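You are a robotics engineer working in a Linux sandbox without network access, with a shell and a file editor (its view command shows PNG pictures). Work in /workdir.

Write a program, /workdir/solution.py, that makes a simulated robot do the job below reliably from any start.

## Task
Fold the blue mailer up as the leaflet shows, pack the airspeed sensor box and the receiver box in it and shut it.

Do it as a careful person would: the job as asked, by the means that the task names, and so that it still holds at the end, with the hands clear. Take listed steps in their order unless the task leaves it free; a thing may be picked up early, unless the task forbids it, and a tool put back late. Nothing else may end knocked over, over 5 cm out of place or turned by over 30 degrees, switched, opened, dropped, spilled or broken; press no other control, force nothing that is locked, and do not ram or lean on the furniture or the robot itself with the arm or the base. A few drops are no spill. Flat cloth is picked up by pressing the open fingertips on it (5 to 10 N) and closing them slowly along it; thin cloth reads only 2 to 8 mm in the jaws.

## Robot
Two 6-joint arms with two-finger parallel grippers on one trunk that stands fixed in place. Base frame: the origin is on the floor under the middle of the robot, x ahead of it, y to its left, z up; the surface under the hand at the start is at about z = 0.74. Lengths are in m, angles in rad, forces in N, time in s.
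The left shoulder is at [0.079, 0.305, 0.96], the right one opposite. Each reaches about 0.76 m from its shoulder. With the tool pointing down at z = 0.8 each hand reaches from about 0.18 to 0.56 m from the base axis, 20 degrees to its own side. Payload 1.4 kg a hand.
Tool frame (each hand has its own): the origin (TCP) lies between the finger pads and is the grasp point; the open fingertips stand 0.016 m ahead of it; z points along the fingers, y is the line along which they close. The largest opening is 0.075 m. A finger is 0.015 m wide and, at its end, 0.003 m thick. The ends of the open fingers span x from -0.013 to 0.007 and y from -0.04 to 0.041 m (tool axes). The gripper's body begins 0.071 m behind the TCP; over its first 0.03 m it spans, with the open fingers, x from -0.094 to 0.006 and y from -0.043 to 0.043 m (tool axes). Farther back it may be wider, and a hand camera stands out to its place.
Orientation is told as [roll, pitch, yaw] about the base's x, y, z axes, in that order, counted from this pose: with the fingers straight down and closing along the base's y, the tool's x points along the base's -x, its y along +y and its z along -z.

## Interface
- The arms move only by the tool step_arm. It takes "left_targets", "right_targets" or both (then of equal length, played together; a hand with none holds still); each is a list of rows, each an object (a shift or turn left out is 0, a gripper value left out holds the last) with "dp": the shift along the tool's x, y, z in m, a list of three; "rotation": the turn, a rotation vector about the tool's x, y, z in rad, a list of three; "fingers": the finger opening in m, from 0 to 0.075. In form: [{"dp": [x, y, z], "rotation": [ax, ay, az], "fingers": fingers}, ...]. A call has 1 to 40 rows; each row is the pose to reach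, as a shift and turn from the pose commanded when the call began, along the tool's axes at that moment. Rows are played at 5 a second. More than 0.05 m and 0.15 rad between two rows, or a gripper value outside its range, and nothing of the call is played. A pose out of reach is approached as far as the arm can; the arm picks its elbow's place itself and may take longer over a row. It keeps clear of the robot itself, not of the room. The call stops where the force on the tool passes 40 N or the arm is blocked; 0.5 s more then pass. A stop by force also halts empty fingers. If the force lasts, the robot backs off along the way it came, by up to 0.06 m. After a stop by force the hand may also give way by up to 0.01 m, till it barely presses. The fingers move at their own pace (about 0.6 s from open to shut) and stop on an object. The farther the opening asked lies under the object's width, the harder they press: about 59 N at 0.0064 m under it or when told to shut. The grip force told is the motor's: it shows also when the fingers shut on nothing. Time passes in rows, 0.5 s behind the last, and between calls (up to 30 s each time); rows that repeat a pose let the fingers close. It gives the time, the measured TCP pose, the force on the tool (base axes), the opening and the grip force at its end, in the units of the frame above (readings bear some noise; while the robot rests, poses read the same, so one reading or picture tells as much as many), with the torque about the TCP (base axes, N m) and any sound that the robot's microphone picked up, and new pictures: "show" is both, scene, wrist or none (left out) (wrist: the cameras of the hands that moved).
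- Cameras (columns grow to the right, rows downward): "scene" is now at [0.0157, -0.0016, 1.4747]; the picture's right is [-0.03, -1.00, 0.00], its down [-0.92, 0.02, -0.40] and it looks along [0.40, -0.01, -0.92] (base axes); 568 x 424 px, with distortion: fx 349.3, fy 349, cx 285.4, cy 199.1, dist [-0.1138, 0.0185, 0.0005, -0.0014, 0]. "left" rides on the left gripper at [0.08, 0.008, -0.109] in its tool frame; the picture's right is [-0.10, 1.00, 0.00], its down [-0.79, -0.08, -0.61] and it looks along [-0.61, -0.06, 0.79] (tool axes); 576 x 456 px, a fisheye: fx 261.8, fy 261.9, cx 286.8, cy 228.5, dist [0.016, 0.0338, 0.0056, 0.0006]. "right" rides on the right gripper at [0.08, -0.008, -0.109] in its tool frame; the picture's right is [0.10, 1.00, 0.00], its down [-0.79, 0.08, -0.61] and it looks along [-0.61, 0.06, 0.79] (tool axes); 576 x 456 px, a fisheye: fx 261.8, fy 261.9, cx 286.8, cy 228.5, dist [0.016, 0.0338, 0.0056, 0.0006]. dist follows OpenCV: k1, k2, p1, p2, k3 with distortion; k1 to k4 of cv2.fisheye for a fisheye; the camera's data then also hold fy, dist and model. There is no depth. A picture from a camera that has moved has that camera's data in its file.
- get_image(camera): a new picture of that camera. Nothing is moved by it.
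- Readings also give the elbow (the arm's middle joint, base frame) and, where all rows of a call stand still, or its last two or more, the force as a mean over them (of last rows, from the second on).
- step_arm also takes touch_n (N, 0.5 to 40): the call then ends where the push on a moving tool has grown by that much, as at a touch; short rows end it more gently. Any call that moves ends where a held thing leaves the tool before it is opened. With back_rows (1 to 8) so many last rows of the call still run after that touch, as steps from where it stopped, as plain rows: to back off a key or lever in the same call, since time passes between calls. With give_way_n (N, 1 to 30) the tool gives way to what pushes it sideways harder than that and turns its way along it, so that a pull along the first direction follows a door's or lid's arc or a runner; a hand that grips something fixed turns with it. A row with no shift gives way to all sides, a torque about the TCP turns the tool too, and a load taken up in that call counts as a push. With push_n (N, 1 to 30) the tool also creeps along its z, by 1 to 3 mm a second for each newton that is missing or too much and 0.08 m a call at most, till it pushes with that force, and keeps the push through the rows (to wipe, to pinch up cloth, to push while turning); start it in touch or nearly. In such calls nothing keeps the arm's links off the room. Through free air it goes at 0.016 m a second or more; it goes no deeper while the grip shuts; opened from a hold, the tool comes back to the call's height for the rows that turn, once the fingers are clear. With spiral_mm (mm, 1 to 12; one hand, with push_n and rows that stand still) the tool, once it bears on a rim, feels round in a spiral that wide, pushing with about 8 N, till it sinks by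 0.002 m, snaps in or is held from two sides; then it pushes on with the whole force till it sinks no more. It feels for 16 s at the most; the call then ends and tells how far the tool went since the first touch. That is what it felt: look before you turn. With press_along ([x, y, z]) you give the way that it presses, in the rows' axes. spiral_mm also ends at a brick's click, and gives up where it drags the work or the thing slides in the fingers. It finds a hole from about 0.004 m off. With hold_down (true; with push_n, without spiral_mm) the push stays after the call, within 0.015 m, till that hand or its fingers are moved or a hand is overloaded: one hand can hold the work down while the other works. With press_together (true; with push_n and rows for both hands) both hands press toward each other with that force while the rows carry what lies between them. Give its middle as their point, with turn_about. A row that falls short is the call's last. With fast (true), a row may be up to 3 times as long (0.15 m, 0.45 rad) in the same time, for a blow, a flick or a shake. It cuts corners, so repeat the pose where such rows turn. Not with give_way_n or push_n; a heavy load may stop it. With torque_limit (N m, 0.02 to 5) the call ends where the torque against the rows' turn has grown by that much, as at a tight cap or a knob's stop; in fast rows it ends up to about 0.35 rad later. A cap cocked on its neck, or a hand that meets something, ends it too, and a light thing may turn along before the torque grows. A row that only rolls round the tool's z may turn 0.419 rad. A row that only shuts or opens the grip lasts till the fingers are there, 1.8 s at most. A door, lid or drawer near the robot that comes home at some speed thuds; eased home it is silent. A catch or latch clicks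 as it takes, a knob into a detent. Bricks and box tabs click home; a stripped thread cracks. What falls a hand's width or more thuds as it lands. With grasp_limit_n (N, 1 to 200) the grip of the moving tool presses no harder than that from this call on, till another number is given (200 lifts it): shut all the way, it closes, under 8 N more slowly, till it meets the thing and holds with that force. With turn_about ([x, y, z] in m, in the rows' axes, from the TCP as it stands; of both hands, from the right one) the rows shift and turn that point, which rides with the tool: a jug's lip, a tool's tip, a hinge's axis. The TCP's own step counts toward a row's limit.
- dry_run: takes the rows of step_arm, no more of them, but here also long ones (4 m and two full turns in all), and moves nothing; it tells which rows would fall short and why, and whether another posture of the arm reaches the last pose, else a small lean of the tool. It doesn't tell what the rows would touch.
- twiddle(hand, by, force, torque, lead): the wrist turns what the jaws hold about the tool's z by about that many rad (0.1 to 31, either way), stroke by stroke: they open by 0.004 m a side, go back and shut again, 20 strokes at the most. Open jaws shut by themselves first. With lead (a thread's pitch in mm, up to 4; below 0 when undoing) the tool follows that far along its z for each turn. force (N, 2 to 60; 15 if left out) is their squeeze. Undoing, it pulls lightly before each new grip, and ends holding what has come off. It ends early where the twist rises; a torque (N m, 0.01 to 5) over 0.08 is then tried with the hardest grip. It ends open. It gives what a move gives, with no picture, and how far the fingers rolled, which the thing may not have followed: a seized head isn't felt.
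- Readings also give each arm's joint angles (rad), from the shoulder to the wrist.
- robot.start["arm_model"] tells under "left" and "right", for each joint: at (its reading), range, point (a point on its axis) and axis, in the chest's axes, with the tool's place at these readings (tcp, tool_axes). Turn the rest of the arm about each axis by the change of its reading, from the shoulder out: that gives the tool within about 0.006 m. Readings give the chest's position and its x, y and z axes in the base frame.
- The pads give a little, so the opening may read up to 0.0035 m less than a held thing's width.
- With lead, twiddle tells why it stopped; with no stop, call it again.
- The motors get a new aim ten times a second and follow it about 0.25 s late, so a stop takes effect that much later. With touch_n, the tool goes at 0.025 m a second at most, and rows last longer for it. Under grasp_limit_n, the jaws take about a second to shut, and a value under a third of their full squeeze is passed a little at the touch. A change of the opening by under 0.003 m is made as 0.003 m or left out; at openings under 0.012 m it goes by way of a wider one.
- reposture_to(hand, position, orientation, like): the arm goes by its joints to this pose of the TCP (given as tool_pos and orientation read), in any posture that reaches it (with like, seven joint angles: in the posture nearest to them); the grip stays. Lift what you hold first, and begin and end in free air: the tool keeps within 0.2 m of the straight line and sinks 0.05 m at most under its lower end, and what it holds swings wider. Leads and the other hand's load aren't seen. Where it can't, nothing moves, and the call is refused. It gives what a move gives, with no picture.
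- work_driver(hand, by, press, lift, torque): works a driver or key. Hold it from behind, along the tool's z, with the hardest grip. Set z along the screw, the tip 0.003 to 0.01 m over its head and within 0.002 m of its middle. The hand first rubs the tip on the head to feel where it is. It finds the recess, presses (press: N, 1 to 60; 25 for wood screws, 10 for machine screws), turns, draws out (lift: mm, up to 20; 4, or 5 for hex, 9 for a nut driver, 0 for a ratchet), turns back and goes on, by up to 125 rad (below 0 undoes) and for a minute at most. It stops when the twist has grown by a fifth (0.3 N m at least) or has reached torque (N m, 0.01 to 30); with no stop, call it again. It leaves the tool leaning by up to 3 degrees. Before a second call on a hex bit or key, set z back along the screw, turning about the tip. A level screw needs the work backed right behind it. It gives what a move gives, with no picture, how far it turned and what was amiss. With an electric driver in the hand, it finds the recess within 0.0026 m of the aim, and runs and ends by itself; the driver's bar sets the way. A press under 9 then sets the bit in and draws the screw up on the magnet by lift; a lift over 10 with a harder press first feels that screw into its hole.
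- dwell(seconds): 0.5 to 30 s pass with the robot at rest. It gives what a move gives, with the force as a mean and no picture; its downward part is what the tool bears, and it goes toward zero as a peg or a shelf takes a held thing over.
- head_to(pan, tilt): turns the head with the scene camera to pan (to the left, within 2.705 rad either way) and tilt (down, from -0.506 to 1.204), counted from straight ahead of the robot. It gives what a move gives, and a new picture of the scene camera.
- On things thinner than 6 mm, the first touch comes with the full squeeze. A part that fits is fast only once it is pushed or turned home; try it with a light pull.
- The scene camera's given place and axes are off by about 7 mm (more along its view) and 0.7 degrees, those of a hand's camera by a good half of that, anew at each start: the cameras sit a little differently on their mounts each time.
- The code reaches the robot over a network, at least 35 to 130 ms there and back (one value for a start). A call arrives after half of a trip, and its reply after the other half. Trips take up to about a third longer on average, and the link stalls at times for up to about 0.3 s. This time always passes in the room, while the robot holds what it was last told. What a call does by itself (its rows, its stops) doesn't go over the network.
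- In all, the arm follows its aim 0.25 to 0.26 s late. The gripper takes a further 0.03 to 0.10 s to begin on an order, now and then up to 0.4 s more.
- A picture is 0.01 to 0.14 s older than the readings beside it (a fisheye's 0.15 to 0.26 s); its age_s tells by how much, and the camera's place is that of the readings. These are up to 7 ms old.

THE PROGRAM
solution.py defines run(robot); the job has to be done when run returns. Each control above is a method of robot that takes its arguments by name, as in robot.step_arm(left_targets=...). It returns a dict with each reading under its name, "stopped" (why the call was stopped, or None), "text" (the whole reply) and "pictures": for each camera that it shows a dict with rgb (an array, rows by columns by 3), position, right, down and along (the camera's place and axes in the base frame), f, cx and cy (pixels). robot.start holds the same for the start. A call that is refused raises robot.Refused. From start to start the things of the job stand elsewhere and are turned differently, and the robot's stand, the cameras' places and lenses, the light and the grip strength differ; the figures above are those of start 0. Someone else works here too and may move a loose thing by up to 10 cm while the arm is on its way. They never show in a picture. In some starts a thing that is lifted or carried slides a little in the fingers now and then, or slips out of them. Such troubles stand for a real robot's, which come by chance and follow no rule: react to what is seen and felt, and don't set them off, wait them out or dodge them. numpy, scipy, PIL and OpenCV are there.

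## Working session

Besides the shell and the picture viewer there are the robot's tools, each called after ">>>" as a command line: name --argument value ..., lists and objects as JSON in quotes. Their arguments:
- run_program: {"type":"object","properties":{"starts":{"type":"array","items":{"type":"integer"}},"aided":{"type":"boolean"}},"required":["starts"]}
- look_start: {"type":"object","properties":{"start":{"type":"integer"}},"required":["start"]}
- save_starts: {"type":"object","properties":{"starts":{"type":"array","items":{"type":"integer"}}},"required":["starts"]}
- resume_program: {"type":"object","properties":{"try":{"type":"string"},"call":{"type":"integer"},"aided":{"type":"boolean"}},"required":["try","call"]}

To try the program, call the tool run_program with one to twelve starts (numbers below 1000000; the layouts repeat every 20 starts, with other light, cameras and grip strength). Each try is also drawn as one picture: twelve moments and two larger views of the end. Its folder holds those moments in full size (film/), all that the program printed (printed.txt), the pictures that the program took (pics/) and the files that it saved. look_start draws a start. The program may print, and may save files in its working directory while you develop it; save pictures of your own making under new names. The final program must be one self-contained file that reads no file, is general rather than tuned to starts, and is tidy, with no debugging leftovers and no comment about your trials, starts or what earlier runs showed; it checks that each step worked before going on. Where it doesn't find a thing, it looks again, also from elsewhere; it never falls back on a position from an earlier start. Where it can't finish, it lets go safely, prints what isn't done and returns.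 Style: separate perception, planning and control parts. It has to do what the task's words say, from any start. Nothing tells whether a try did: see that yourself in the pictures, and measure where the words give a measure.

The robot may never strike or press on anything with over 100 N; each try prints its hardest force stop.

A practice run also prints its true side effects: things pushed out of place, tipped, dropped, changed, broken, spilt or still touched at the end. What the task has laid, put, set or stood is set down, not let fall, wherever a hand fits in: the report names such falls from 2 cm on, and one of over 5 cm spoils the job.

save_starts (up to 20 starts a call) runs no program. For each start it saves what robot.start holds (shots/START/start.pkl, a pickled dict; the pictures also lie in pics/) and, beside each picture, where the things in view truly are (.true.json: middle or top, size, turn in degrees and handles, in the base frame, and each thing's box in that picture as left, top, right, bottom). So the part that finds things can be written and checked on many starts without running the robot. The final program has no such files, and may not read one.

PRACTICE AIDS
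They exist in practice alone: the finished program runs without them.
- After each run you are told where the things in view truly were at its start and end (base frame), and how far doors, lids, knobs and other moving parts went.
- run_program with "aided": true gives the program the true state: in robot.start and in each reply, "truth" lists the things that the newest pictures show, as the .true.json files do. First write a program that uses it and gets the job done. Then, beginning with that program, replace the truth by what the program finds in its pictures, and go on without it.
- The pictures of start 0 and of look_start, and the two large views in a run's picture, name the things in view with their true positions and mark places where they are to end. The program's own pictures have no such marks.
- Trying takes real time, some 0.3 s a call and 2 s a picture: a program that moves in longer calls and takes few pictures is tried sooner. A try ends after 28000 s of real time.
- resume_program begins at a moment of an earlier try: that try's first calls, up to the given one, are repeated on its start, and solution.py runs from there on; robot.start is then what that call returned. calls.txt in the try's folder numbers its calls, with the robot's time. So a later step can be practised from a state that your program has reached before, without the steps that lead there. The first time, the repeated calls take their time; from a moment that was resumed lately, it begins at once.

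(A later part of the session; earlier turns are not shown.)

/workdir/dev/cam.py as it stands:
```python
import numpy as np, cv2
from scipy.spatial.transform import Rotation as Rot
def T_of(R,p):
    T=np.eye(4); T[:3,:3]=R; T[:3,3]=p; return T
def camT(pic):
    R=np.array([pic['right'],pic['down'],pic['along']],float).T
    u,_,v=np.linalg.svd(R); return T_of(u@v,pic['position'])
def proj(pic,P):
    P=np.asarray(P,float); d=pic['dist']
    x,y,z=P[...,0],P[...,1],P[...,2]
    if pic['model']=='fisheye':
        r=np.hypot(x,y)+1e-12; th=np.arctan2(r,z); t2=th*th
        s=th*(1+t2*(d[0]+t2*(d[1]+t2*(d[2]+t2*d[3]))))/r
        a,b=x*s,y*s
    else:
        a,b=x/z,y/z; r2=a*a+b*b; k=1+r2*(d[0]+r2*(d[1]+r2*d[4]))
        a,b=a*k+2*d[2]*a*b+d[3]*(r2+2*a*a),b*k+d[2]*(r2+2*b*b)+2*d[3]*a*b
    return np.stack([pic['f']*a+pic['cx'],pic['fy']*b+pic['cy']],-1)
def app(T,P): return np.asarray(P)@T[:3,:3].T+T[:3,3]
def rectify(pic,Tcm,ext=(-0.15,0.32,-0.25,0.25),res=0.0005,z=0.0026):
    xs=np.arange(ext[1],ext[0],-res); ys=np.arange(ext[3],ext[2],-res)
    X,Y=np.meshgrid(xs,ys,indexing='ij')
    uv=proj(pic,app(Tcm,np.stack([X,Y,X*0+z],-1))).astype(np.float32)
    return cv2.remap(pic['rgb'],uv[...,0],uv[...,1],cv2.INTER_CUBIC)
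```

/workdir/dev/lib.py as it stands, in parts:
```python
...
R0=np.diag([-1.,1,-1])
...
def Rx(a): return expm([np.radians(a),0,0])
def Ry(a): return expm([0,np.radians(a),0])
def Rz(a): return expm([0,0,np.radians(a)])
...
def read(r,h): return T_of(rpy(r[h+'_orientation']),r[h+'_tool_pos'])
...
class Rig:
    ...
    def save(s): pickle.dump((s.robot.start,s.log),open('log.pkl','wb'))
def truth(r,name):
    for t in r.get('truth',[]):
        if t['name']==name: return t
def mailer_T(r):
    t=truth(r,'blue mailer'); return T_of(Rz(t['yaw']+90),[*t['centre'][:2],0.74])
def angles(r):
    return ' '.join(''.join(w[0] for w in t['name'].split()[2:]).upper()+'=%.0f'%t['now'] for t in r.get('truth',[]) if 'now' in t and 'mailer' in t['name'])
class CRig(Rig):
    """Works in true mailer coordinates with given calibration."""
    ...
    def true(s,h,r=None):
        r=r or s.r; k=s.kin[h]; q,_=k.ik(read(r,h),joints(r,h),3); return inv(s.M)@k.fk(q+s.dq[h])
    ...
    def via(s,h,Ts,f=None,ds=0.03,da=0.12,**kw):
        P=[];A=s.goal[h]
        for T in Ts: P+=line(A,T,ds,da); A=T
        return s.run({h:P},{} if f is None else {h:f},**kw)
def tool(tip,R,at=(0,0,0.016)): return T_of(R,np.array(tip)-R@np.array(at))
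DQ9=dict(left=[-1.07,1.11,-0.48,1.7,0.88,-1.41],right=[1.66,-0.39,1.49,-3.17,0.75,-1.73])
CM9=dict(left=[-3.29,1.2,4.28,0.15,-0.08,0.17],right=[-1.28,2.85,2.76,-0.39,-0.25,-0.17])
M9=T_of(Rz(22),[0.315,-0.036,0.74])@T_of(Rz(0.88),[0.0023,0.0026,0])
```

View /workdir/tmp/a.png

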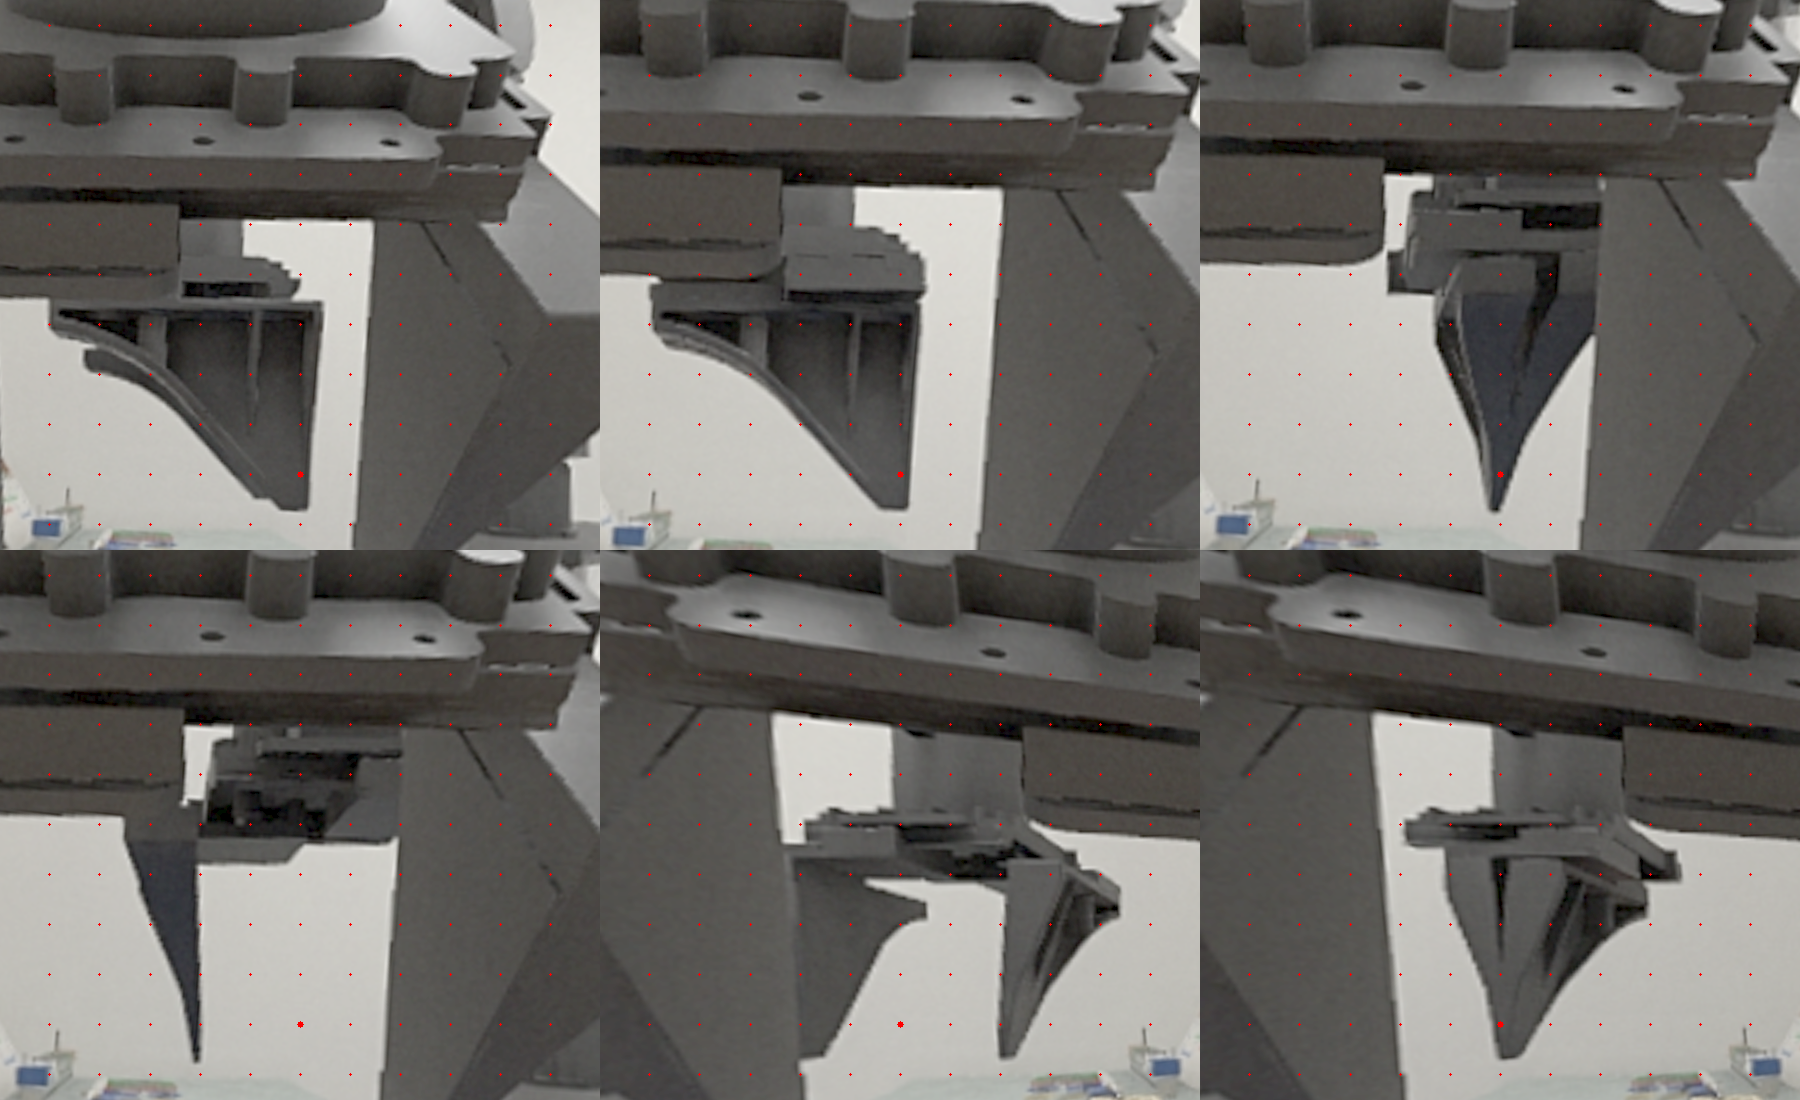

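```bash
cd /workdir; cat > solution.py <<'EOF'
import sys; sys.path.insert(0,'/workdir/dev')
from lib import *
def run(robot):
    g=CRig(robot,DQ9,CM9,M9); A=(0,0,0.012)
    def rep(t,r): 
        m=truth(r,'blue mailer'); print(t,(app(g.true('right'),A)*1e3).round(1),r['right_ft_force'],angles(r),m['centre'],m['yaw'],m['tilt'])
    RL=Rz(-40)@Rx(-20)@R0
    g.via('left',[tool([0,0.02,0.05],RL,A)],f=0); g.via('left',[tool([0,0.02,-0.012],RL,A)],ds=0.015)
    R=Rx(40)@R0
    g.via('right',[tool([0,-0.24,0.04],R,A)],f=0,show='both')
    for y,z in [(-0.236,0.004),(-0.236,-0.002),(-0.228,-0.002),(-0.222,-0.002),(-0.216,-0.002),(-0.216,0.004),(-0.216,0.010),(-0.214,0.016),(-0.205,0.025),(-0.18,0.03)]:
        rep((y,z),g.via('right',[tool([0,y,z],R,A)],ds=0.008,show='wrist'))
    R=Rx(20)@R0
    for y,z in [(-0.15,0.04),(-0.12,0.045),(-0.1,0.045),(-0.14,0.045),(-0.2,0.04),(-0.25,0.04)]:
        rep((y,z),g.via('right',[tool([0,y,z],R,A)],ds=0.012,show='both'))
    rep('w',g.via('right',[tool([0,y,z],R,A)],hold=30))
    g.save()
EOF
```

```text
(no output)
```

>>> run_program --starts '[9]' --aided true

```text
start 9: the program ran to its end; ended at 37 s after 20 calls; force stops 0; side effects: spares is still touched; picture: runs/007_start9/film.png
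truly, at the start (base frame, m): blue mailer middle [0.315, -0.036, 0.741], turned -68.0 degrees; airspeed sensor box middle [0.467, 0.218, 0.749], turned -48.0 degrees; blue mailer inside top [0.319, -0.035, 0.743], turned -68.0 degrees; receiver box middle [0.572, -0.236, 0.749], turned -75.0 degrees; carbon tube middle [0.367, 0.462, 0.759], turned 0.0 degrees; spruce stringer middle [0.367, 0.422, 0.758], turned 0.0 degrees; leading edge strip middle [0.367, 0.375, 0.765], turned 0.0 degrees; battery pack middle [0.357, -0.465, 0.75], turned -86.0 degrees; strip holder middle [0.367, 0.38, 0.75], turned -90.0 degrees; trailing edge strip middle [0.367, 0.312, 0.76], turned 0.0 degrees; clamp bar middle [0.337, -0.615, 0.746], turned -90.0 degrees; autopilot middle [0.462, -0.465, 0.748], turned -180.0 degrees; satellite antenna middle [0.552, -0.465, 0.773], turned -90.0 degrees; peg strip middle [0.337, -0.765, 0.749], turned -90.0 degrees; blue mailer right inner wall middle [0.387, -0.217, 0.741], turned to 0.0 degrees (shut 90.0, open 0.0); antenna holder middle [0.552, -0.465, 0.75], turned -90.0 degrees
truly, at the end (base frame, m): blue mailer middle [0.315, -0.036, 0.741], turned -68.0 degrees; airspeed sensor box middle [0.467, 0.218, 0.749], turned -48.0 degrees; blue mailer inside top [0.319, -0.035, 0.743], turned -68.0 degrees; receiver box middle [0.572, -0.236, 0.749], turned -75.0 degrees; blue mailer right inner wall middle [0.387, -0.217, 0.741], turned to 0.0 degrees (shut 90.0, open 0.0); blue mailer back wall middle [0.397, -0.004, 0.741], turned to -0.0 degrees (shut 90.0, open 0.0); blue mailer front wall middle [0.234, -0.069, 0.741], turned to 0.0 degrees (shut 90.0, open 0.0); blue mailer left outer wall middle [0.269, 0.08, 0.741],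 turned to 0.0 degrees (shut 90.0, open 0.0); blue mailer right wall top middle [0.375, -0.185, 0.741], turned to -0.0 degrees (shut 90.0, open 0.0); blue mailer left back ear middle [0.353, 0.102, 0.741], turned to 0.0 degrees (shut 90.0, open 0.0); blue mailer left front ear middle [0.192, 0.038, 0.741], turned to -0.0 degrees (shut 90.0, open 0.0); blue mailer left wall top middle [0.256, 0.112, 0.741], turned to -0.0 degrees (shut 90.0, open 0.0); blue mailer right outer wall middle [0.362, -0.153, 0.741], turned to 0.0 degrees (shut 90.0, open 0.0); blue mailer right back ear middle [0.439, -0.111, 0.741], turned to 0.0 degrees (shut 90.0, open 0.0); blue mailer right front ear middle [0.278, -0.175, 0.741], turned to -0.0 degrees (shut 90.0, open 0.0); blue mailer lid middle [0.477, 0.028, 0.741], turned to -0.0 degrees (shut 90.0, open 0.0)
truly, parts that move: blue mailer right inner wall turns from 90 (shut) to 0 (open) degrees: 0 at the start, 0 to 0 on the way, 0 at the end; blue mailer back wall turns from 90 (shut) to 0 (open) degrees: -0 at the start, -0 to -0 on the way, -0 at the end; blue mailer front wall turns from 90 (shut) to 0 (open) degrees: 0 at the start, 0 to 0 on the way, 0 at the end; blue mailer left outer wall turns from 90 (shut) to 0 (open) degrees: -0 at the start, -0 to -0 on the way, 0 at the end; blue mailer left back ear turns from 90 (shut) to 0 (open) degrees: 0 at the start, 0 to 0 on the way, 0 at the end; blue mailer left front ear turns from 90 (shut) to 0 (open) degrees: -0 at the start, -0 to -0 on the way, -0 at the end; blue mailer left wall top turns from 90 (shut) to 0 (open) degrees: 0 at the start, 0 to 0 on the way, -0 at the end; blue mailer right outer wall turns from 90 (shut) to 0 (open) degrees: -0 at the start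, -0 to -0 on the way, 0 at the end
] [0.1, -0.9, 1.5] RIW=-0 BW=-0 RWT=-0 FW=0 LOW=0 LBE=0 ROW=0 LFE=0 LWT=-0 RBE=0 RFE=0 L=0 [0.315, -0.036, 0.741] -68.0 0
(-0.228, -0.002) [  -0.4 -236.9    0.8] [0.8, -2.6, 1.4] RIW=-0 BW=-0 RWT=-0 FW=0 LOW=0 LBE=0 ROW=0 LFE=-0 LWT=-0 RBE=0 RFE=0 L=0 [0.315, -0.036, 0.741] -68.0 0
(-0.222, -0.002) [   0.8 -230.     1. ] [1.7, -0.9, 1.2] RIW=-0 RWT=-0 BW=-0 FW=0 LOW=0 ROW=0 LBE=0 LFE=-0 LWT=-0 RBE=0 RFE=0 L=0 [0.315, -0.036, 0.741] -68.0 0
(-0.216, -0.002) [   1.4 -223.2    0.9] [1.1, -2.0, 1.6] RIW=-0 RWT=-0 BW=-0 FW=0 LOW=0 ROW=0 LBE=0 LFE=-0 LWT=-0 RBE=0 RFE=0 L=0 [0.315, -0.036, 0.741] -68.0 0
(-0.216, 0.004) [   0.6 -223.1    0.9] [2.2, -1.5, -0.6] RIW=-0 RWT=-0 BW=-0 FW=0 LOW=0 ROW=0 LBE=0 LFE=-0 LWT=-0 RBE=0 RFE=0 L=0 [0.315, -0.036, 0.741] -68.0 0
(-0.216, 0.01) [  -0.8 -220.7    6. ] [0.7, -0.2, -0.7] RIW=0 RWT=-0 BW=-0 FW=0 LOW=0 ROW=0 LBE=0 LFE=-0 LWT=-0 RBE=0 RFE=0 L=0 [0.315, -0.036, 0.741] -68.0 0
(-0.214, 0.016) [  -1.5 -216.1   11.8] [1.2, 0.0, 0.0] RIW=0 RWT=-0 BW=-0 FW=0 LOW=0 ROW=0 LBE=0 LFE=-0 LWT=-0 RBE=0 RFE=0 L=0 [0.315, -0.036, 0.741] -68.0 0
(-0.205, 0.025) [  -1.8 -206.5   22.5] [1.6, -0.7, -0.4] RIW=0 RWT=-0 BW=-0 FW=0 ROW=0 LOW=0 LBE=0 LFE=-0 LWT=-0 RBE=0 RFE=0 L=0 [0.315, -0.036, 0.741] -68.0 0
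(-0.18, 0.03) [  -1.2 -181.4   28.2] [0.8, -0.5, -0.2] RIW=0 RWT=-0 ROW=-0 BW=-0 FW=0 LOW=0 RBE=0 LBE=0 RFE=0 LFE=-0 LWT=-0 L=0 [0.315, -0.036, 0.741] -68.0 0
(-0.15, 0.04) [   0.3 -149.8   39.9] [1.0, 0.7, 0.2] RWT=-0 ROW=0 RIW=0 BW=-0 FW=0 LOW=0 RBE=0 RFE=0 LBE=0 LFE=0 LWT=-0 L=-0 [0.315, -0.036, 0.741] -68.0 0
(-0.12, 0.045) [  -1.7 -121.1   45.2] [0.7, -0.6, -0.2] ROW=-0 RWT=-0 BW=-0 RIW=0 FW=0 LOW=0 RBE=0 RFE=0 LBE=0 LFE=0 LWT=-0 L=-0 [0.315, -0.036, 0.741] -68.0 0
(-0.1, 0.045) [  -0.7 -101.5   44.6] [0.3, -0.1, -0.3] ROW=-0 RWT=-0 BW=-0 FW=0 RBE=0 LOW=0 RIW=0 RFE=0 LBE=0 LFE=0 LWT=-0 L=-0 [0.315, -0.036, 0.741] -68.0 0
(-0.14, 0.045) [   0.8 -140.3   46.4] [-2.1, -0.6, 0.7] RWT=-0 ROW=-0 RIW=0 BW=-0 FW=0 LOW=0 RBE=0 RFE=0 LBE=0 LFE=0 LWT=-0 L=-0 [0.315, -0.036, 0.741] -68.0 0
(-0.2, 0.04) [  -0.8 -199.4   40.2] [-0.6, 0.0, 0.1] RIW=0 RWT=-0 BW=-0 ROW=-0 FW=0 LOW=0 LBE=0 LFE=0 RBE=0 RFE=0 LWT=-0 L=-0 [0.315, -0.036, 0.741] -68.0 0
(-0.25, 0.04) [   0.8 -249.8   41.4] [-1.4, 0.3, -0.1] RIW=0 BW=-0 FW=0 LOW=0 RWT=-0 LBE=0 LFE=0 LWT=-0 ROW=-0 RBE=0 RFE=0 L=-0 [0.315, -0.036, 0.741] -68.0 0
w [   0.6 -250.3   41.5] [-1.2, 1.3, 0.2] RIW=0 BW=-0 FW=0 LOW=0 RWT=-0 LBE=0 LFE=-0 LWT=-0 ROW=0 RBE=0 RFE=-0 L=-0 [0.315, -0.036, 0.741] -68.0 0
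```

```bash
cd /workdir; python3 - <<'EOF'
s=open('dev/lib.py').read()
s=s.replace("""if 'now' in t and 'mailer' in t['name'])""","""if 'now' in t and 'mailer' in t['name'] and abs(t['now'])>=0.5)""").replace("for t in r.get('truth',[]) if 'now'","for t in sorted(r.get('truth',[]),key=lambda t:t['name']) if 'now'")
open('dev/lib.py','w').write(s)
s=open('solution.py').read()
s=s.replace("[(-0.236,0.004),(-0.236,-0.002),(-0.228,-0.002),(-0.222,-0.002),(-0.216,-0.002),(-0.216,0.004),(-0.216,0.010),(-0.214,0.016),(-0.205,0.025),(-0.18,0.03)]","[(-0.233,0.004),(-0.233,-0.002),(-0.215,-0.002),(-0.205,-0.002),(-0.205,0.004),(-0.205,0.010),(-0.205,0.016),(-0.2,0.025),(-0.18,0.03)]")
open('solution.py','w').write(s)
EOF
```

```text
(no output)
```

>>> run_program --starts '[9]' --aided true

```text
start 9: the program ran to its end; ended at 36 s after 19 calls; force stops 0; side effects: spares is still touched; picture: runs/008_start9/film.png
truly, at the start (base frame, m): blue mailer middle [0.315, -0.036, 0.741], turned -68.0 degrees; airspeed sensor box middle [0.467, 0.218, 0.749], turned -48.0 degrees; blue mailer inside top [0.319, -0.035, 0.743], turned -68.0 degrees; receiver box middle [0.572, -0.236, 0.749], turned -75.0 degrees; carbon tube middle [0.367, 0.462, 0.759], turned 0.0 degrees; spruce stringer middle [0.367, 0.422, 0.758], turned 0.0 degrees; leading edge strip middle [0.367, 0.375, 0.765], turned 0.0 degrees; battery pack middle [0.357, -0.465, 0.75], turned -86.0 degrees; strip holder middle [0.367, 0.38, 0.75], turned -90.0 degrees; trailing edge strip middle [0.367, 0.312, 0.76], turned 0.0 degrees; clamp bar middle [0.337, -0.615, 0.746], turned -90.0 degrees; autopilot middle [0.462, -0.465, 0.748], turned -180.0 degrees; satellite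 antenna middle [0.552, -0.465, 0.773], turned -90.0 degrees; peg strip middle [0.337, -0.765, 0.749], turned -90.0 degrees; blue mailer right inner wall middle [0.387, -0.217, 0.741], turned to 0.0 degrees (shut 90.0, open 0.0); antenna holder middle [0.552, -0.465, 0.75], turned -90.0 degrees
truly, at the end (base frame, m): blue mailer middle [0.316, -0.037, 0.741], turned -68.0 degrees; airspeed sensor box middle [0.467, 0.218, 0.749], turned -48.0 degrees; blue mailer inside top [0.319, -0.035, 0.743], turned -68.0 degrees; receiver box middle [0.572, -0.236, 0.749], turned -75.0 degrees; blue mailer right inner wall middle [0.388, -0.217, 0.741], turned to 0.0 degrees (shut 90.0, open 0.0); blue mailer back wall middle [0.397, -0.004, 0.741], turned to -0.0 degrees (shut 90.0, open 0.0); blue mailer front wall middle [0.234, -0.069, 0.742], turned to 0.0 degrees (shut 90.0, open 0.0); blue mailer left outer wall middle [0.269, 0.079, 0.741], turned to 0.0 degrees (shut 90.0, open 0.0); blue mailer right wall top middle [0.375, -0.185, 0.741], turned to -0.0 degrees (shut 90.0, open 0.0); blue mailer left back ear middle [0.353, 0.102, 0.742], turned to 0.0 degrees (shut 90.0, open 0.0); blue mailer left front ear middle [0.192, 0.038, 0.742], turned to 0.0 degrees (shut 90.0, open 0.0); blue mailer left wall top middle [0.256, 0.112, 0.741], turned to -0.0 degrees (shut 90.0, open 0.0); blue mailer right outer wall middle [0.362, -0.153, 0.741], turned to 0.0 degrees (shut 90.0, open 0.0); blue mailer right back ear middle [0.439, -0.111, 0.742], turned to 0.0 degrees (shut 90.0, open 0.0); blue mailer right front ear middle [0.278, -0.176, 0.742], turned to 0.0 degrees (shut 90.0, open 0.0); blue mailer lid middle [0.478, 0.028, 0.741], turned to 0.0 degrees (shut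 90.0, open 0.0)
truly, parts that move: blue mailer right inner wall turns from 90 (shut) to 0 (open) degrees: 0 at the start, 0 to 0 on the way, 0 at the end; blue mailer back wall turns from 90 (shut) to 0 (open) degrees: -0 at the start, -0 to -0 on the way, -0 at the end; blue mailer front wall turns from 90 (shut) to 0 (open) degrees: 0 at the start, 0 to 0 on the way, 0 at the end; blue mailer left outer wall turns from 90 (shut) to 0 (open) degrees: -0 at the start, -0 to -0 on the way, 0 at the end; blue mailer left back ear turns from 90 (shut) to 0 (open) degrees: 0 at the start, 0 to 0 on the way, 0 at the end; blue mailer left front ear turns from 90 (shut) to 0 (open) degrees: -0 at the start, -0 to -0 on the way, 0 at the end; blue mailer left wall top turns from 90 (shut) to 0 (open) degrees: 0 at the start, 0 to 0 on the way, -0 at the end; blue mailer right outer wall turns from 90 (shut) to 0 (open) degrees: -0 at the start, -0 to -0 on the way, 0 at the end
(-0.233, 0.004) [  -1.4 -235.8    5.9] [-1.1, -0.8, 0.1]  [0.316, -0.037, 0.741] -68.0 0
(-0.233, -0.002) [  -1.5 -235.9    0.7] [-1.0, -0.7, 1.3]  [0.316, -0.037, 0.741] -68.0 0
(-0.215, -0.002) [   1.2 -224.4    1. ] [4.1, -2.6, 0.6]  [0.316, -0.037, 0.741] -68.0 0
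(-0.205, -0.002) [   1.3 -222.6    1. ] [2.3, -5.7, 3.3]  [0.316, -0.037, 0.741] -68.0 0
(-0.205, 0.004) [   1.2 -222.5    1.2] [2.1, -5.0, 1.4]  [0.316, -0.037, 0.741] -68.0 0
(-0.205, 0.01) [  -1.9 -207.7    6.7] [3.0, -0.4, -1.8]  [0.316, -0.037, 0.741] -68.0 0
(-0.205, 0.016) [  -3.3 -207.4   11.4] [-0.9, -0.2, 0.5]  [0.316, -0.037, 0.741] -68.0 0
(-0.2, 0.025) [  -2.7 -201.6   21.7] [0.8, -0.6, -0.2]  [0.316, -0.037, 0.741] -68.0 0
(-0.18, 0.03) [  -3.2 -179.8   27.9] [0.6, -0.4, 0.6]  [0.316, -0.037, 0.741] -68.0 0
(-0.15, 0.04) [  -1.2 -149.8   39.7] [0.3, 0.3, -1.1]  [0.316, -0.037, 0.741] -68.0 0
(-0.12, 0.045) [  -1.  -120.    45.2] [1.7, -0.1, 0.2]  [0.316, -0.037, 0.741] -68.0 0
(-0.1, 0.045) [  -1.7 -102.6   44.7] [-0.1, -0.8, 0.6]  [0.316, -0.037, 0.741] -68.0 0
(-0.14, 0.045) [   0.4 -139.2   46.7] [0.2, -0.2, -0.8]  [0.316, -0.037, 0.741] -68.0 0
(-0.2, 0.04) [  -0.8 -201.6   40.3] [-0.9, 0.1, -0.2]  [0.316, -0.037, 0.741] -68.0 0
(-0.25, 0.04) [  -0.6 -248.7   41.2] [-0.8, 1.1, 0.5]  [0.316, -0.037, 0.741] -68.0 0
w [  -0.5 -248.8   41.2] [-0.8, -0.5, 0.3]  [0.316, -0.037, 0.741] -68.0 0
```

```bash
cd /workdir; cat > solution.py <<'EOF'
import sys; sys.path.insert(0,'/workdir/dev')
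from lib import *
def run(robot):
    g=CRig(robot,DQ9,CM9,M9); A=(0,0,0.012)
    RL=Rz(-40)@Rx(-20)@R0
    g.via('left',[tool([0,0.02,0.05],RL,A)],f=0); g.via('left',[tool([0,0.02,-0.016],RL,A)],ds=0.015)
    g.via('right',[tool([0,-0.24,0.06],R0,A)],f=0,show='both')
    for name,R,f in [('open5',Rx(5)@R0,0.075),('open15',Rx(15)@R0,0.075),('open30',Rx(30)@R0,0.075),('open45',Rx(45)@R0,0.075),('open60',Rx(60)@R0,0.075),('shut15',Rx(15)@R0,0),('shut25',Rx(25)@R0,0),('edge10',Rz(-90)@Ry(10)@R0,0),('edge0',Rz(-90)@R0,0)]:
        A=(0,-f/2,0.012); out=name+': '
        try:
            g.via('right',[tool([0,-0.235,0.03],R,A)],f=f,hold=3)
            for i,(y,z) in enumerate([(-0.233,0.004),(-0.233,-0.002),(-0.205,-0.002),(-0.205,0.004),(-0.208,0.010),(-0.215,0.016),(-0.24,0.016)]):
                r=g.via('right',[tool([0,y,z],R,A)],ds=0.008 if i<3 else 0.003)
                if i>0: out+=f"{(app(g.true('right'),A)*1e3).round(1)[1:]} {angles(r)} |"
        except RuntimeError as e: out+=str(e)
        print(out)
    g.save()
EOF
```

```text
(no output)
```

>>> run_program --starts '[9]' --aided true

```text
start 9: the program ran to its end; ended at 114 s after 67 calls; force stops 0; side effects: spares is still touched; picture: runs/009_start9/film.png
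truly, at the start (base frame, m): blue mailer middle [0.315, -0.036, 0.741], turned -68.0 degrees; airspeed sensor box middle [0.467, 0.218, 0.749], turned -48.0 degrees; blue mailer inside top [0.319, -0.035, 0.743], turned -68.0 degrees; receiver box middle [0.572, -0.236, 0.749], turned -75.0 degrees; carbon tube middle [0.367, 0.462, 0.759], turned 0.0 degrees; spruce stringer middle [0.367, 0.422, 0.758], turned 0.0 degrees; leading edge strip middle [0.367, 0.375, 0.765], turned 0.0 degrees; battery pack middle [0.357, -0.465, 0.75], turned -86.0 degrees; strip holder middle [0.367, 0.38, 0.75], turned -90.0 degrees; trailing edge strip middle [0.367, 0.312, 0.76], turned 0.0 degrees; clamp bar middle [0.337, -0.615, 0.746], turned -90.0 degrees; autopilot middle [0.462, -0.465, 0.748], turned -180.0 degrees; satellite antenna middle [0.552, -0.465, 0.773], turned -90.0 degrees; peg strip middle [0.337, -0.765, 0.749], turned -90.0 degrees; blue mailer right inner wall middle [0.387, -0.217, 0.741], turned to 0.0 degrees (shut 90.0, open 0.0); antenna holder middle [0.552, -0.465, 0.75], turned -90.0 degrees
truly, at the end (base frame, m): blue mailer middle [0.316, -0.037, 0.741], turned -68.0 degrees; airspeed sensor box middle [0.467, 0.218, 0.749], turned -48.0 degrees; blue mailer inside top [0.319, -0.035, 0.743], turned -68.0 degrees; receiver box middle [0.572, -0.236, 0.749], turned -75.0 degrees; blue mailer right inner wall middle [0.388, -0.217, 0.743], turned to 1.0 degrees (shut 90.0, open 0.0); blue mailer back wall middle [0.397, -0.004, 0.741], turned to -0.0 degrees (shut 90.0, open 0.0); blue mailer right wall top middle [0.375, -0.185, 0.742], turned to 0.9 degrees (shut 90.0, open 0.0); blue mailer front wall middle [0.234, -0.069, 0.742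], turned to 0.0 degrees (shut 90.0, open 0.0); blue mailer left outer wall middle [0.269, 0.079, 0.742], turned to 0.0 degrees (shut 90.0, open 0.0); blue mailer right outer wall middle [0.362, -0.153, 0.741], turned to -0.0 degrees (shut 90.0, open 0.0); blue mailer left back ear middle [0.353, 0.102, 0.742], turned to 0.0 degrees (shut 90.0, open 0.0); blue mailer left front ear middle [0.192, 0.038, 0.742], turned to 0.0 degrees (shut 90.0, open 0.0); blue mailer left wall top middle [0.256, 0.112, 0.742], turned to -0.0 degrees (shut 90.0, open 0.0); blue mailer right back ear middle [0.439, -0.111, 0.742], turned to 0.0 degrees (shut 90.0, open 0.0); blue mailer right front ear middle [0.278, -0.176, 0.742], turned to 0.0 degrees (shut 90.0, open 0.0); blue mailer lid middle [0.478, 0.028, 0.741], turned to -0.0 degrees (shut 90.0, open 0.0)
truly, parts that move: blue mailer right inner wall turns from 90 (shut) to 0 (open) degrees: 0 at the start, 0 to 2.4 on the way, 1 at the end; blue mailer back wall turns from 90 (shut) to 0 (open) degrees: -0 at the start, -0 to -0 on the way, -0 at the end; blue mailer front wall turns from 90 (shut) to 0 (open) degrees: 0 at the start, 0 to 0 on the way, 0 at the end; blue mailer left outer wall turns from 90 (shut) to 0 (open) degrees: -0 at the start, -0 to -0 on the way, 0 at the end; blue mailer left back ear turns from 90 (shut) to 0 (open) degrees: 0 at the start, 0 to 0 on the way, 0 at the end; blue mailer left front ear turns from 90 (shut) to 0 (open) degrees: -0 at the start, -0 to -0 on the way, 0 at the end; blue mailer left wall top turns from 90 (shut) to 0 (open) degrees: 0 at the start, 0 to 0 on the way, -0 at the end; blue mailer right outer wall turns from 90 (shut) to 0 (open) degrees: -0 at the start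, -0 to 6 on the way, -0 at the end
open5: [-235.1    0. ]  |[-220.7    0.3]  |[-220.6    3.1] ROW=1 |[-220.8    8.3] RIW=1 ROW=3 RWT=1 |[-221.8   13. ] RIW=2 ROW=4 RWT=2 |[-240.4   16.3] RIW=1 RWT=1 |
open15: [-234.3    0.6] RIW=1 RWT=1 |[-220.4    0.6] RIW=1 RWT=1 |[-220.2    2.9] RIW=1 ROW=1 RWT=1 |[-220.6    7.8] RIW=1 ROW=3 RWT=1 |[-221.5   12.4] RIW=2 ROW=4 RWT=2 |[-242.2   15.3] RIW=1 RWT=1 |
open30: [-234.     0.9] RIW=1 RWT=1 |[-221.1    1.4] RIW=1 RWT=1 |[-221.1    1.5] RIW=1 RWT=1 |[-221.4    5.4] RIW=1 ROW=2 RWT=1 |[-221.9   11.2] RIW=2 ROW=4 RWT=2 |[-241.7   16.4] RIW=1 RWT=1 |
open45: [-234.8    1.1] RIW=1 RWT=1 |[-218.1    1.5] RIW=1 ROW=2 RWT=1 |[-216.4    1.5] RIW=1 ROW=3 RWT=1 |[-213.9    4.4] RIW=2 ROW=4 RWT=2 |[-216.6   11.6] RIW=2 ROW=6 RWT=3 |[-239.3   18.6] RIW=1 RWT=1 |
open60: unreachable right [-0.1295  1.1961  1.0635  1.6001  0.726  -0.8627] [ 0.     -0.2266  0.0685]
shut15: [-233.7    0.1] RIW=1 RWT=1 |[-222.7    0.3] RIW=1 RWT=1 |[-222.5    0.8] RIW=1 RWT=1 |[-222.4    5.8] RIW=1 ROW=2 RWT=1 |[-223.    12.7] RIW=2 ROW=4 RWT=2 |[-240.3   16.8] RIW=1 RWT=1 |
shut25: [-233.5    0.3] RIW=1 RWT=1 |[-222.4    0.6] RIW=1 RWT=1 |[-222.3    0.8] RIW=1 RWT=1 |[-222.7    3.3] RIW=1 ROW=1 RWT=1 |[-223.3   10.6] RIW=2 ROW=4 RWT=2 |[-240.5   17.2] RIW=1 RWT=1 |
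edge10: [-234.9    0.4] RIW=1 RWT=1 |[-226.3    0.3] RIW=1 RWT=1 |[-226.1    0.3] RIW=1 RWT=1 |[-226.1    5.1] RIW=1 ROW=2 RWT=1 |[-226.2   11.9] RIW=2 ROW=4 RWT=2 |[-241.4   16. ] RIW=1 RWT=1 |
edge0: [-234.6   -0.6] RIW=1 RWT=1 |[-226.5   -0.3] RIW=1 RWT=1 |[-226.5    1.8] RIW=1 ROW=1 RWT=1 |[-226.3    7.1] RIW=1 ROW=3 RWT=1 |[-226.4   12.9] RIW=2 ROW=4 RWT=2 |[-241.1   16.2] RIW=1 RWT=1 |
```

```bash
cd /workdir; cat > solution.py <<'EOF'
import sys; sys.path.insert(0,'/workdir/dev')
from lib import *
def run(robot):
    g=CRig(robot,DQ9,CM9,M9); A=(0,0,0.012)
    def rep(t,r,h='right'): 
        m=truth(r,'blue mailer'); print(t,(app(g.true(h),A)*1e3).round(0),r[h+'_ft_force'],angles(r),m['tilt'] or '')
    RL=Rz(-40)@Rx(-20)@R0
    g.via('left',[tool([0,0.06,0.05],RL,A)],f=0); g.via('left',[tool([0,0.06,-0.016],RL,A)],ds=0.015)
    R=Rx(15)@R0
    g.via('right',[tool([0,-0.24,0.04],R,A)],f=0,show='both')
    g.via('right',[tool([0,y,z],R,A) for y,z in [(-0.233,0.004),(-0.233,-0.002),(-0.205,-0.002)]],ds=0.008)
    for y,z in [(-0.205,0.02),(-0.2,0.04),(-0.19,0.06),(-0.175,0.075)]:
        rep((y,z),g.via('right',[tool([0,y,z],R,A)],ds=0.005))
    R=Rx(40)@R0
    for y,z in [(-0.165,0.06),(-0.15,0.04),(-0.125,0.04),(-0.16,0.03),(-0.095,0.045),(-0.15,0.03),(-0.07,0.05),(-0.055,0.045),(-0.09,0.05),(-0.15,0.04)]:
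        rep((y,z),g.via('right',[tool([0,y,z],R,A)],ds=0.01,show='scene'))
    rep('w',g.via('right',[tool([0,y,z],R,A)],hold=30))
    rep('w',robot.dwell(seconds=30))
    g.save()
EOF
```

```text
(no output)
```

>>> run_program --starts '[9]' --aided true

```text
start 9: the program ran to its end; ended at 74 s after 20 calls; force stops 0; side effects: spares is still touched; picture: runs/010_start9/film.png
truly, at the start (base frame, m): blue mailer middle [0.315, -0.036, 0.741], turned -68.0 degrees; airspeed sensor box middle [0.467, 0.218, 0.749], turned -48.0 degrees; blue mailer inside top [0.319, -0.035, 0.743], turned -68.0 degrees; receiver box middle [0.572, -0.236, 0.749], turned -75.0 degrees; carbon tube middle [0.367, 0.462, 0.759], turned 0.0 degrees; spruce stringer middle [0.367, 0.422, 0.758], turned 0.0 degrees; leading edge strip middle [0.367, 0.375, 0.765], turned 0.0 degrees; battery pack middle [0.357, -0.465, 0.75], turned -86.0 degrees; strip holder middle [0.367, 0.38, 0.75], turned -90.0 degrees; trailing edge strip middle [0.367, 0.312, 0.76], turned 0.0 degrees; clamp bar middle [0.337, -0.615, 0.746], turned -90.0 degrees; autopilot middle [0.462, -0.465, 0.748], turned -180.0 degrees; satellite antenna middle [0.552, -0.465, 0.773], turned -90.0 degrees; peg strip middle [0.337, -0.765, 0.749], turned -90.0 degrees; blue mailer right inner wall middle [0.387, -0.217, 0.741], turned to 0.0 degrees (shut 90.0, open 0.0); antenna holder middle [0.552, -0.465, 0.75], turned -90.0 degrees
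truly, at the end (base frame, m): blue mailer middle [0.315, -0.037, 0.741], turned -68.0 degrees; airspeed sensor box middle [0.467, 0.218, 0.749], turned -48.0 degrees; blue mailer inside top [0.319, -0.035, 0.743], turned -68.0 degrees; receiver box middle [0.572, -0.236, 0.749], turned -75.0 degrees; blue mailer right wall top middle [0.375, -0.185, 0.742], turned to 0.4 degrees (shut 90.0, open 0.0); blue mailer right outer wall middle [0.362, -0.153, 0.742], turned to 0.0 degrees (shut 90.0, open 0.0); blue mailer right inner wall middle [0.388, -0.217, 0.742], turned to 0.6 degrees (shut 90.0, open 0.0); blue mailer left outer wall middle [0.269, 0.079, 0.741], turned to 0.0 degrees (shut 90.0, open 0.0); blue mailer left back ear middle [0.353, 0.102, 0.741], turned to 0.0 degrees (shut 90.0, open 0.0); blue mailer left wall top middle [0.256, 0.112, 0.741], turned to -0.0 degrees (shut 90.0, open 0.0); blue mailer back wall middle [0.397, -0.004, 0.741], turned to 0.0 degrees (shut 90.0, open 0.0); blue mailer left front ear middle [0.192, 0.038, 0.741], turned to 0.0 degrees (shut 90.0, open 0.0); blue mailer right back ear middle [0.439, -0.111, 0.741], turned to 0.0 degrees (shut 90.0, open 0.0); blue mailer right front ear middle [0.278, -0.176, 0.742], turned to -0.0 degrees (shut 90.0, open 0.0); blue mailer front wall middle [0.234, -0.069, 0.741], turned to 0.0 degrees (shut 90.0, open 0.0); blue mailer left inner wall middle [0.243, 0.144, 0.741], turned to 0.0 degrees (shut 90.0, open 0.0)
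truly, parts that move: blue mailer right inner wall turns from 90 (shut) to 0 (open) degrees: 0 at the start, 0 to 2.1 on the way, 0.6 at the end; blue mailer left outer wall turns from 90 (shut) to 0 (open) degrees: -0 at the start, -0 to -0 on the way, 0 at the end; blue mailer left wall top turns from 90 (shut) to 0 (open) degrees: 0 at the start, 0 to 0 on the way, -0 at the end; blue mailer left back ear turns from 90 (shut) to 0 (open) degrees: 0 at the start, 0 to 0 on the way, 0 at the end; blue mailer left front ear turns from 90 (shut) to 0 (open) degrees: -0 at the start, -0 to -0 on the way, 0 at the end; blue mailer back wall turns from 90 (shut) to 0 (open) degrees: -0 at the start, -0 to -0 on the way, 0 at the end; blue mailer front wall turns from 90 (shut) to 0 (open) degrees: 0 at the start, 0 to 0 on the way, 0 at the end; blue mailer left inner wall turns from 90 (shut) to 0 (open) degrees: 0 at the start, 0 to 0 on the way, 0 at the end
(-0.205, 0.02) [   1. -221.   15.] [1.3, -2.3, -0.4] RIW=2 ROW=4 RWT=2 
(-0.2, 0.04) [  -2. -202.   37.] [0.0, 0.1, 0.2] RIW=1 
(-0.19, 0.06) [  -3. -192.   56.] [1.5, 0.6, -0.7] RIW=1 
(-0.175, 0.075) [  -2. -177.   71.] [-0.2, 0.3, 0.0] RIW=1 
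(-0.165, 0.06) [   1. -164.   62.] [0.3, 0.0, -0.5] RIW=1 
(-0.15, 0.04) [   0. -152.   40.] [0.1, 0.2, 0.5] RIW=1 
(-0.125, 0.04) [  -2. -126.   38.] [1.1, 0.4, -0.5] RIW=1 
(-0.16, 0.03) [  -1. -158.   31.] [-1.1, 1.6, -0.5] RIW=1 
(-0.095, 0.045) [ -2. -96.  44.] [2.0, 0.0, -0.2] RIW=1 
(-0.15, 0.03) [  -2. -149.   31.] [-1.1, 0.0, 0.0] RIW=1 
(-0.07, 0.05) [ -1. -74.  47.] [0.5, 0.1, -0.8] RIW=1 
(-0.055, 0.045) [ -2. -57.  44.] [-1.9, -0.4, 0.6] RIW=1 
(-0.09, 0.05) [  1. -90.  52.] [-0.6, 0.2, 0.4] RIW=1 
(-0.15, 0.04) [  -0. -149.   41.] [-0.1, 0.5, 0.8] RIW=1 
w [  -0. -149.   41.] [-0.3, 0.6, 1.0] RIW=1 
w [  -0. -149.   41.] [0.3, -0.3, 0.4] RIW=1
```

```bash
cd /workdir; cat > solution.py <<'EOF'
import sys; sys.path.insert(0,'/workdir/dev')
from lib import *
def run(robot):
    g=CRig(robot,DQ9,CM9,M9); A=(0,0,0.012)
    def rep(t,r,h='right'): 
        m=truth(r,'blue mailer'); print(t,(app(g.true(h),A)*1e3).round(0),r[h+'_ft_force'],angles(r),m['tilt'] or '')
    RL=Rz(-60)@Ry(-35)@R0
    g.via('left',[tool([0,-0.11,0.05],RL,A)],f=0); g.via('left',[tool([0,-0.11,-0.022],RL,A)],ds=0.015)
    R=Rx(15)@R0
    g.via('right',[tool([0,-0.24,0.04],R,A)],f=0,show='both')
    g.via('right',[tool([0,y,z],R,A) for y,z in [(-0.233,0.004),(-0.233,-0.002),(-0.2,-0.002)]],ds=0.008)
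    for a in (10,20,30,45,60):
        rep(a,g.via('right',[tool([0,-0.16-0.042*np.cos(np.radians(a)),0.005+0.055*np.sin(np.radians(a))],R,A)],ds=0.008,hold=0))
    rep('rel',g.via('right',[tool([0,-0.24,0.07],R,A)],show='both'))
    R=Rx(40)@R0
    for y,z in [(-0.24,0.012),(-0.19,0.012),(-0.165,0.04),(-0.2,0.03),(-0.165,0.04),(-0.135,0.045),(-0.2,0.04)]:
        rep((y,z),g.via('right',[tool([0,y,z],R,A)],ds=0.01,show='scene'))
    rep('w',robot.dwell(seconds=5))
    rep('w',robot.dwell(seconds=30))
    g.save()
EOF
```

```text
(no output)
```

>>> run_program --starts '[9]' --aided true

```text
start 9: the program ran to its end; ended at 68 s after 19 calls; force stops 0; side effects: spares right side is still touched; picture: runs/011_start9/film.png
truly, at the start (base frame, m): blue mailer middle [0.315, -0.036, 0.741], turned -68.0 degrees; airspeed sensor box middle [0.467, 0.218, 0.749], turned -48.0 degrees; blue mailer inside top [0.319, -0.035, 0.743], turned -68.0 degrees; receiver box middle [0.572, -0.236, 0.749], turned -75.0 degrees; carbon tube middle [0.367, 0.462, 0.759], turned 0.0 degrees; spruce stringer middle [0.367, 0.422, 0.758], turned 0.0 degrees; leading edge strip middle [0.367, 0.375, 0.765], turned 0.0 degrees; battery pack middle [0.357, -0.465, 0.75], turned -86.0 degrees; strip holder middle [0.367, 0.38, 0.75], turned -90.0 degrees; trailing edge strip middle [0.367, 0.312, 0.76], turned 0.0 degrees; clamp bar middle [0.337, -0.615, 0.746], turned -90.0 degrees; autopilot middle [0.462, -0.465, 0.748], turned -180.0 degrees; satellite antenna middle [0.552, -0.465, 0.773], turned -90.0 degrees; peg strip middle [0.337, -0.765, 0.749], turned -90.0 degrees; blue mailer right inner wall middle [0.387, -0.217, 0.741], turned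 to 0.0 degrees (shut 90.0, open 0.0); antenna holder middle [0.552, -0.465, 0.75], turned -90.0 degrees
truly, at the end (base frame, m): blue mailer middle [0.322, -0.051, 0.741], turned -66.0 degrees; airspeed sensor box middle [0.467, 0.218, 0.749], turned -48.0 degrees; blue mailer inside top [0.326, -0.05, 0.743], turned -66.0 degrees; receiver box middle [0.572, -0.236, 0.749], turned -75.0 degrees; blue mailer right outer wall middle [0.372, -0.166, 0.741], turned to -0.0 degrees (shut 90.0, open 0.0); blue mailer right inner wall middle [0.4, -0.229, 0.741], turned to -0.0 degrees (shut 90.0, open 0.0); blue mailer right wall top middle [0.386, -0.198, 0.741], turned to 0.0 degrees (shut 90.0, open 0.0); blue mailer right front ear middle [0.289, -0.191, 0.742], turned to 0.0 degrees (shut 90.0, open 0.0); blue mailer right back ear middle [0.447, -0.122, 0.742], turned to 0.0 degrees (shut 90.0, open 0.0); blue mailer front wall middle [0.242, -0.086, 0.742], turned to 0.0 degrees (shut 90.0, open 0.0); blue mailer back wall middle [0.403, -0.016, 0.741], turned to -0.0 degrees (shut 90.0, open 0.0); blue mailer right lid wing middle [0.524, -0.078, 0.742], turned to 0.0 degrees (shut 90.0, open 0.0); blue mailer lid middle [0.482, 0.019, 0.741], turned to 0.0 degrees (shut 90.0, open 0.0); blue mailer left outer wall middle [0.272, 0.063, 0.742], turned to -0.0 degrees (shut 90.0, open 0.0); blue mailer left front ear middle [0.197, 0.02, 0.742], turned to -0.0 degrees (shut 90.0, open 0.0); blue mailer left back ear middle [0.355, 0.089, 0.742], turned to 0.0 degrees (shut 90.0, open 0.0)
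truly, parts that move: blue mailer right inner wall turns from 90 (shut) to 0 (open) degrees: 0 at the start, 0 to 0 on the way, -0 at the end; blue mailer right outer wall turns from 90 (shut) to 0 (open) degrees: -0 at the start, -0 to -0 on the way, -0 at the end; blue mailer right wall top turns from 90 (shut) to 0 (open) degrees: 0 at the start, 0 to 0 on the way, 0 at the end; blue mailer right front ear turns from 90 (shut) to 0 (open) degrees: -0 at the start, -0 to -0 on the way, 0 at the end; blue mailer right back ear turns from 90 (shut) to 0 (open) degrees: 0 at the start, 0 to 0 on the way, 0 at the end; blue mailer front wall turns from 90 (shut) to 0 (open) degrees: 0 at the start, 0 to 0 on the way, 0 at the end; blue mailer back wall turns from 90 (shut) to 0 (open) degrees: -0 at the start, -0 to -0 on the way, -0 at the end; blue mailer right lid wing turns from 90 (shut) to 0 (open) degrees: 0 at the start, 0 to 0 on the way, 0 at the end
10 [  -2. -204.   13.] [2.6, 0.5, -0.7]  
20 [  -3. -202.   21.] [1.0, -0.5, -0.9]  
30 [  -3. -198.   30.] [0.4, -0.5, -0.1]  
45 [  -3. -192.   40.] [0.5, -0.5, -1.2]  
60 [  -1. -183.   50.] [0.5, -0.5, -0.5]  
rel [  -1. -240.   68.] [-1.2, -0.1, 0.3]  
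(-0.24, 0.012) [  -0. -242.   13.] [-1.0, 1.1, 0.2]  
(-0.19, 0.012) [  -2. -192.   10.] [0.6, 1.1, -1.2]  
(-0.165, 0.04) [  -1. -167.   38.] [1.5, 0.7, -0.5]  
(-0.2, 0.03) [  -1. -199.   32.] [-1.3, 0.0, 0.4]  
(-0.165, 0.04) [  -2. -166.   39.] [1.4, 0.1, -0.6]  
(-0.135, 0.045) [  -1. -137.   43.] [-2.1, -0.8, 0.9]  
(-0.2, 0.04) [  -0. -201.   42.] [-1.4, -0.3, -0.2]  
w [  -0. -201.   42.] [-1.4, -0.5, 1.0]  
w [  -0. -201.   42.] [-1.1, 0.1, 0.0]
```

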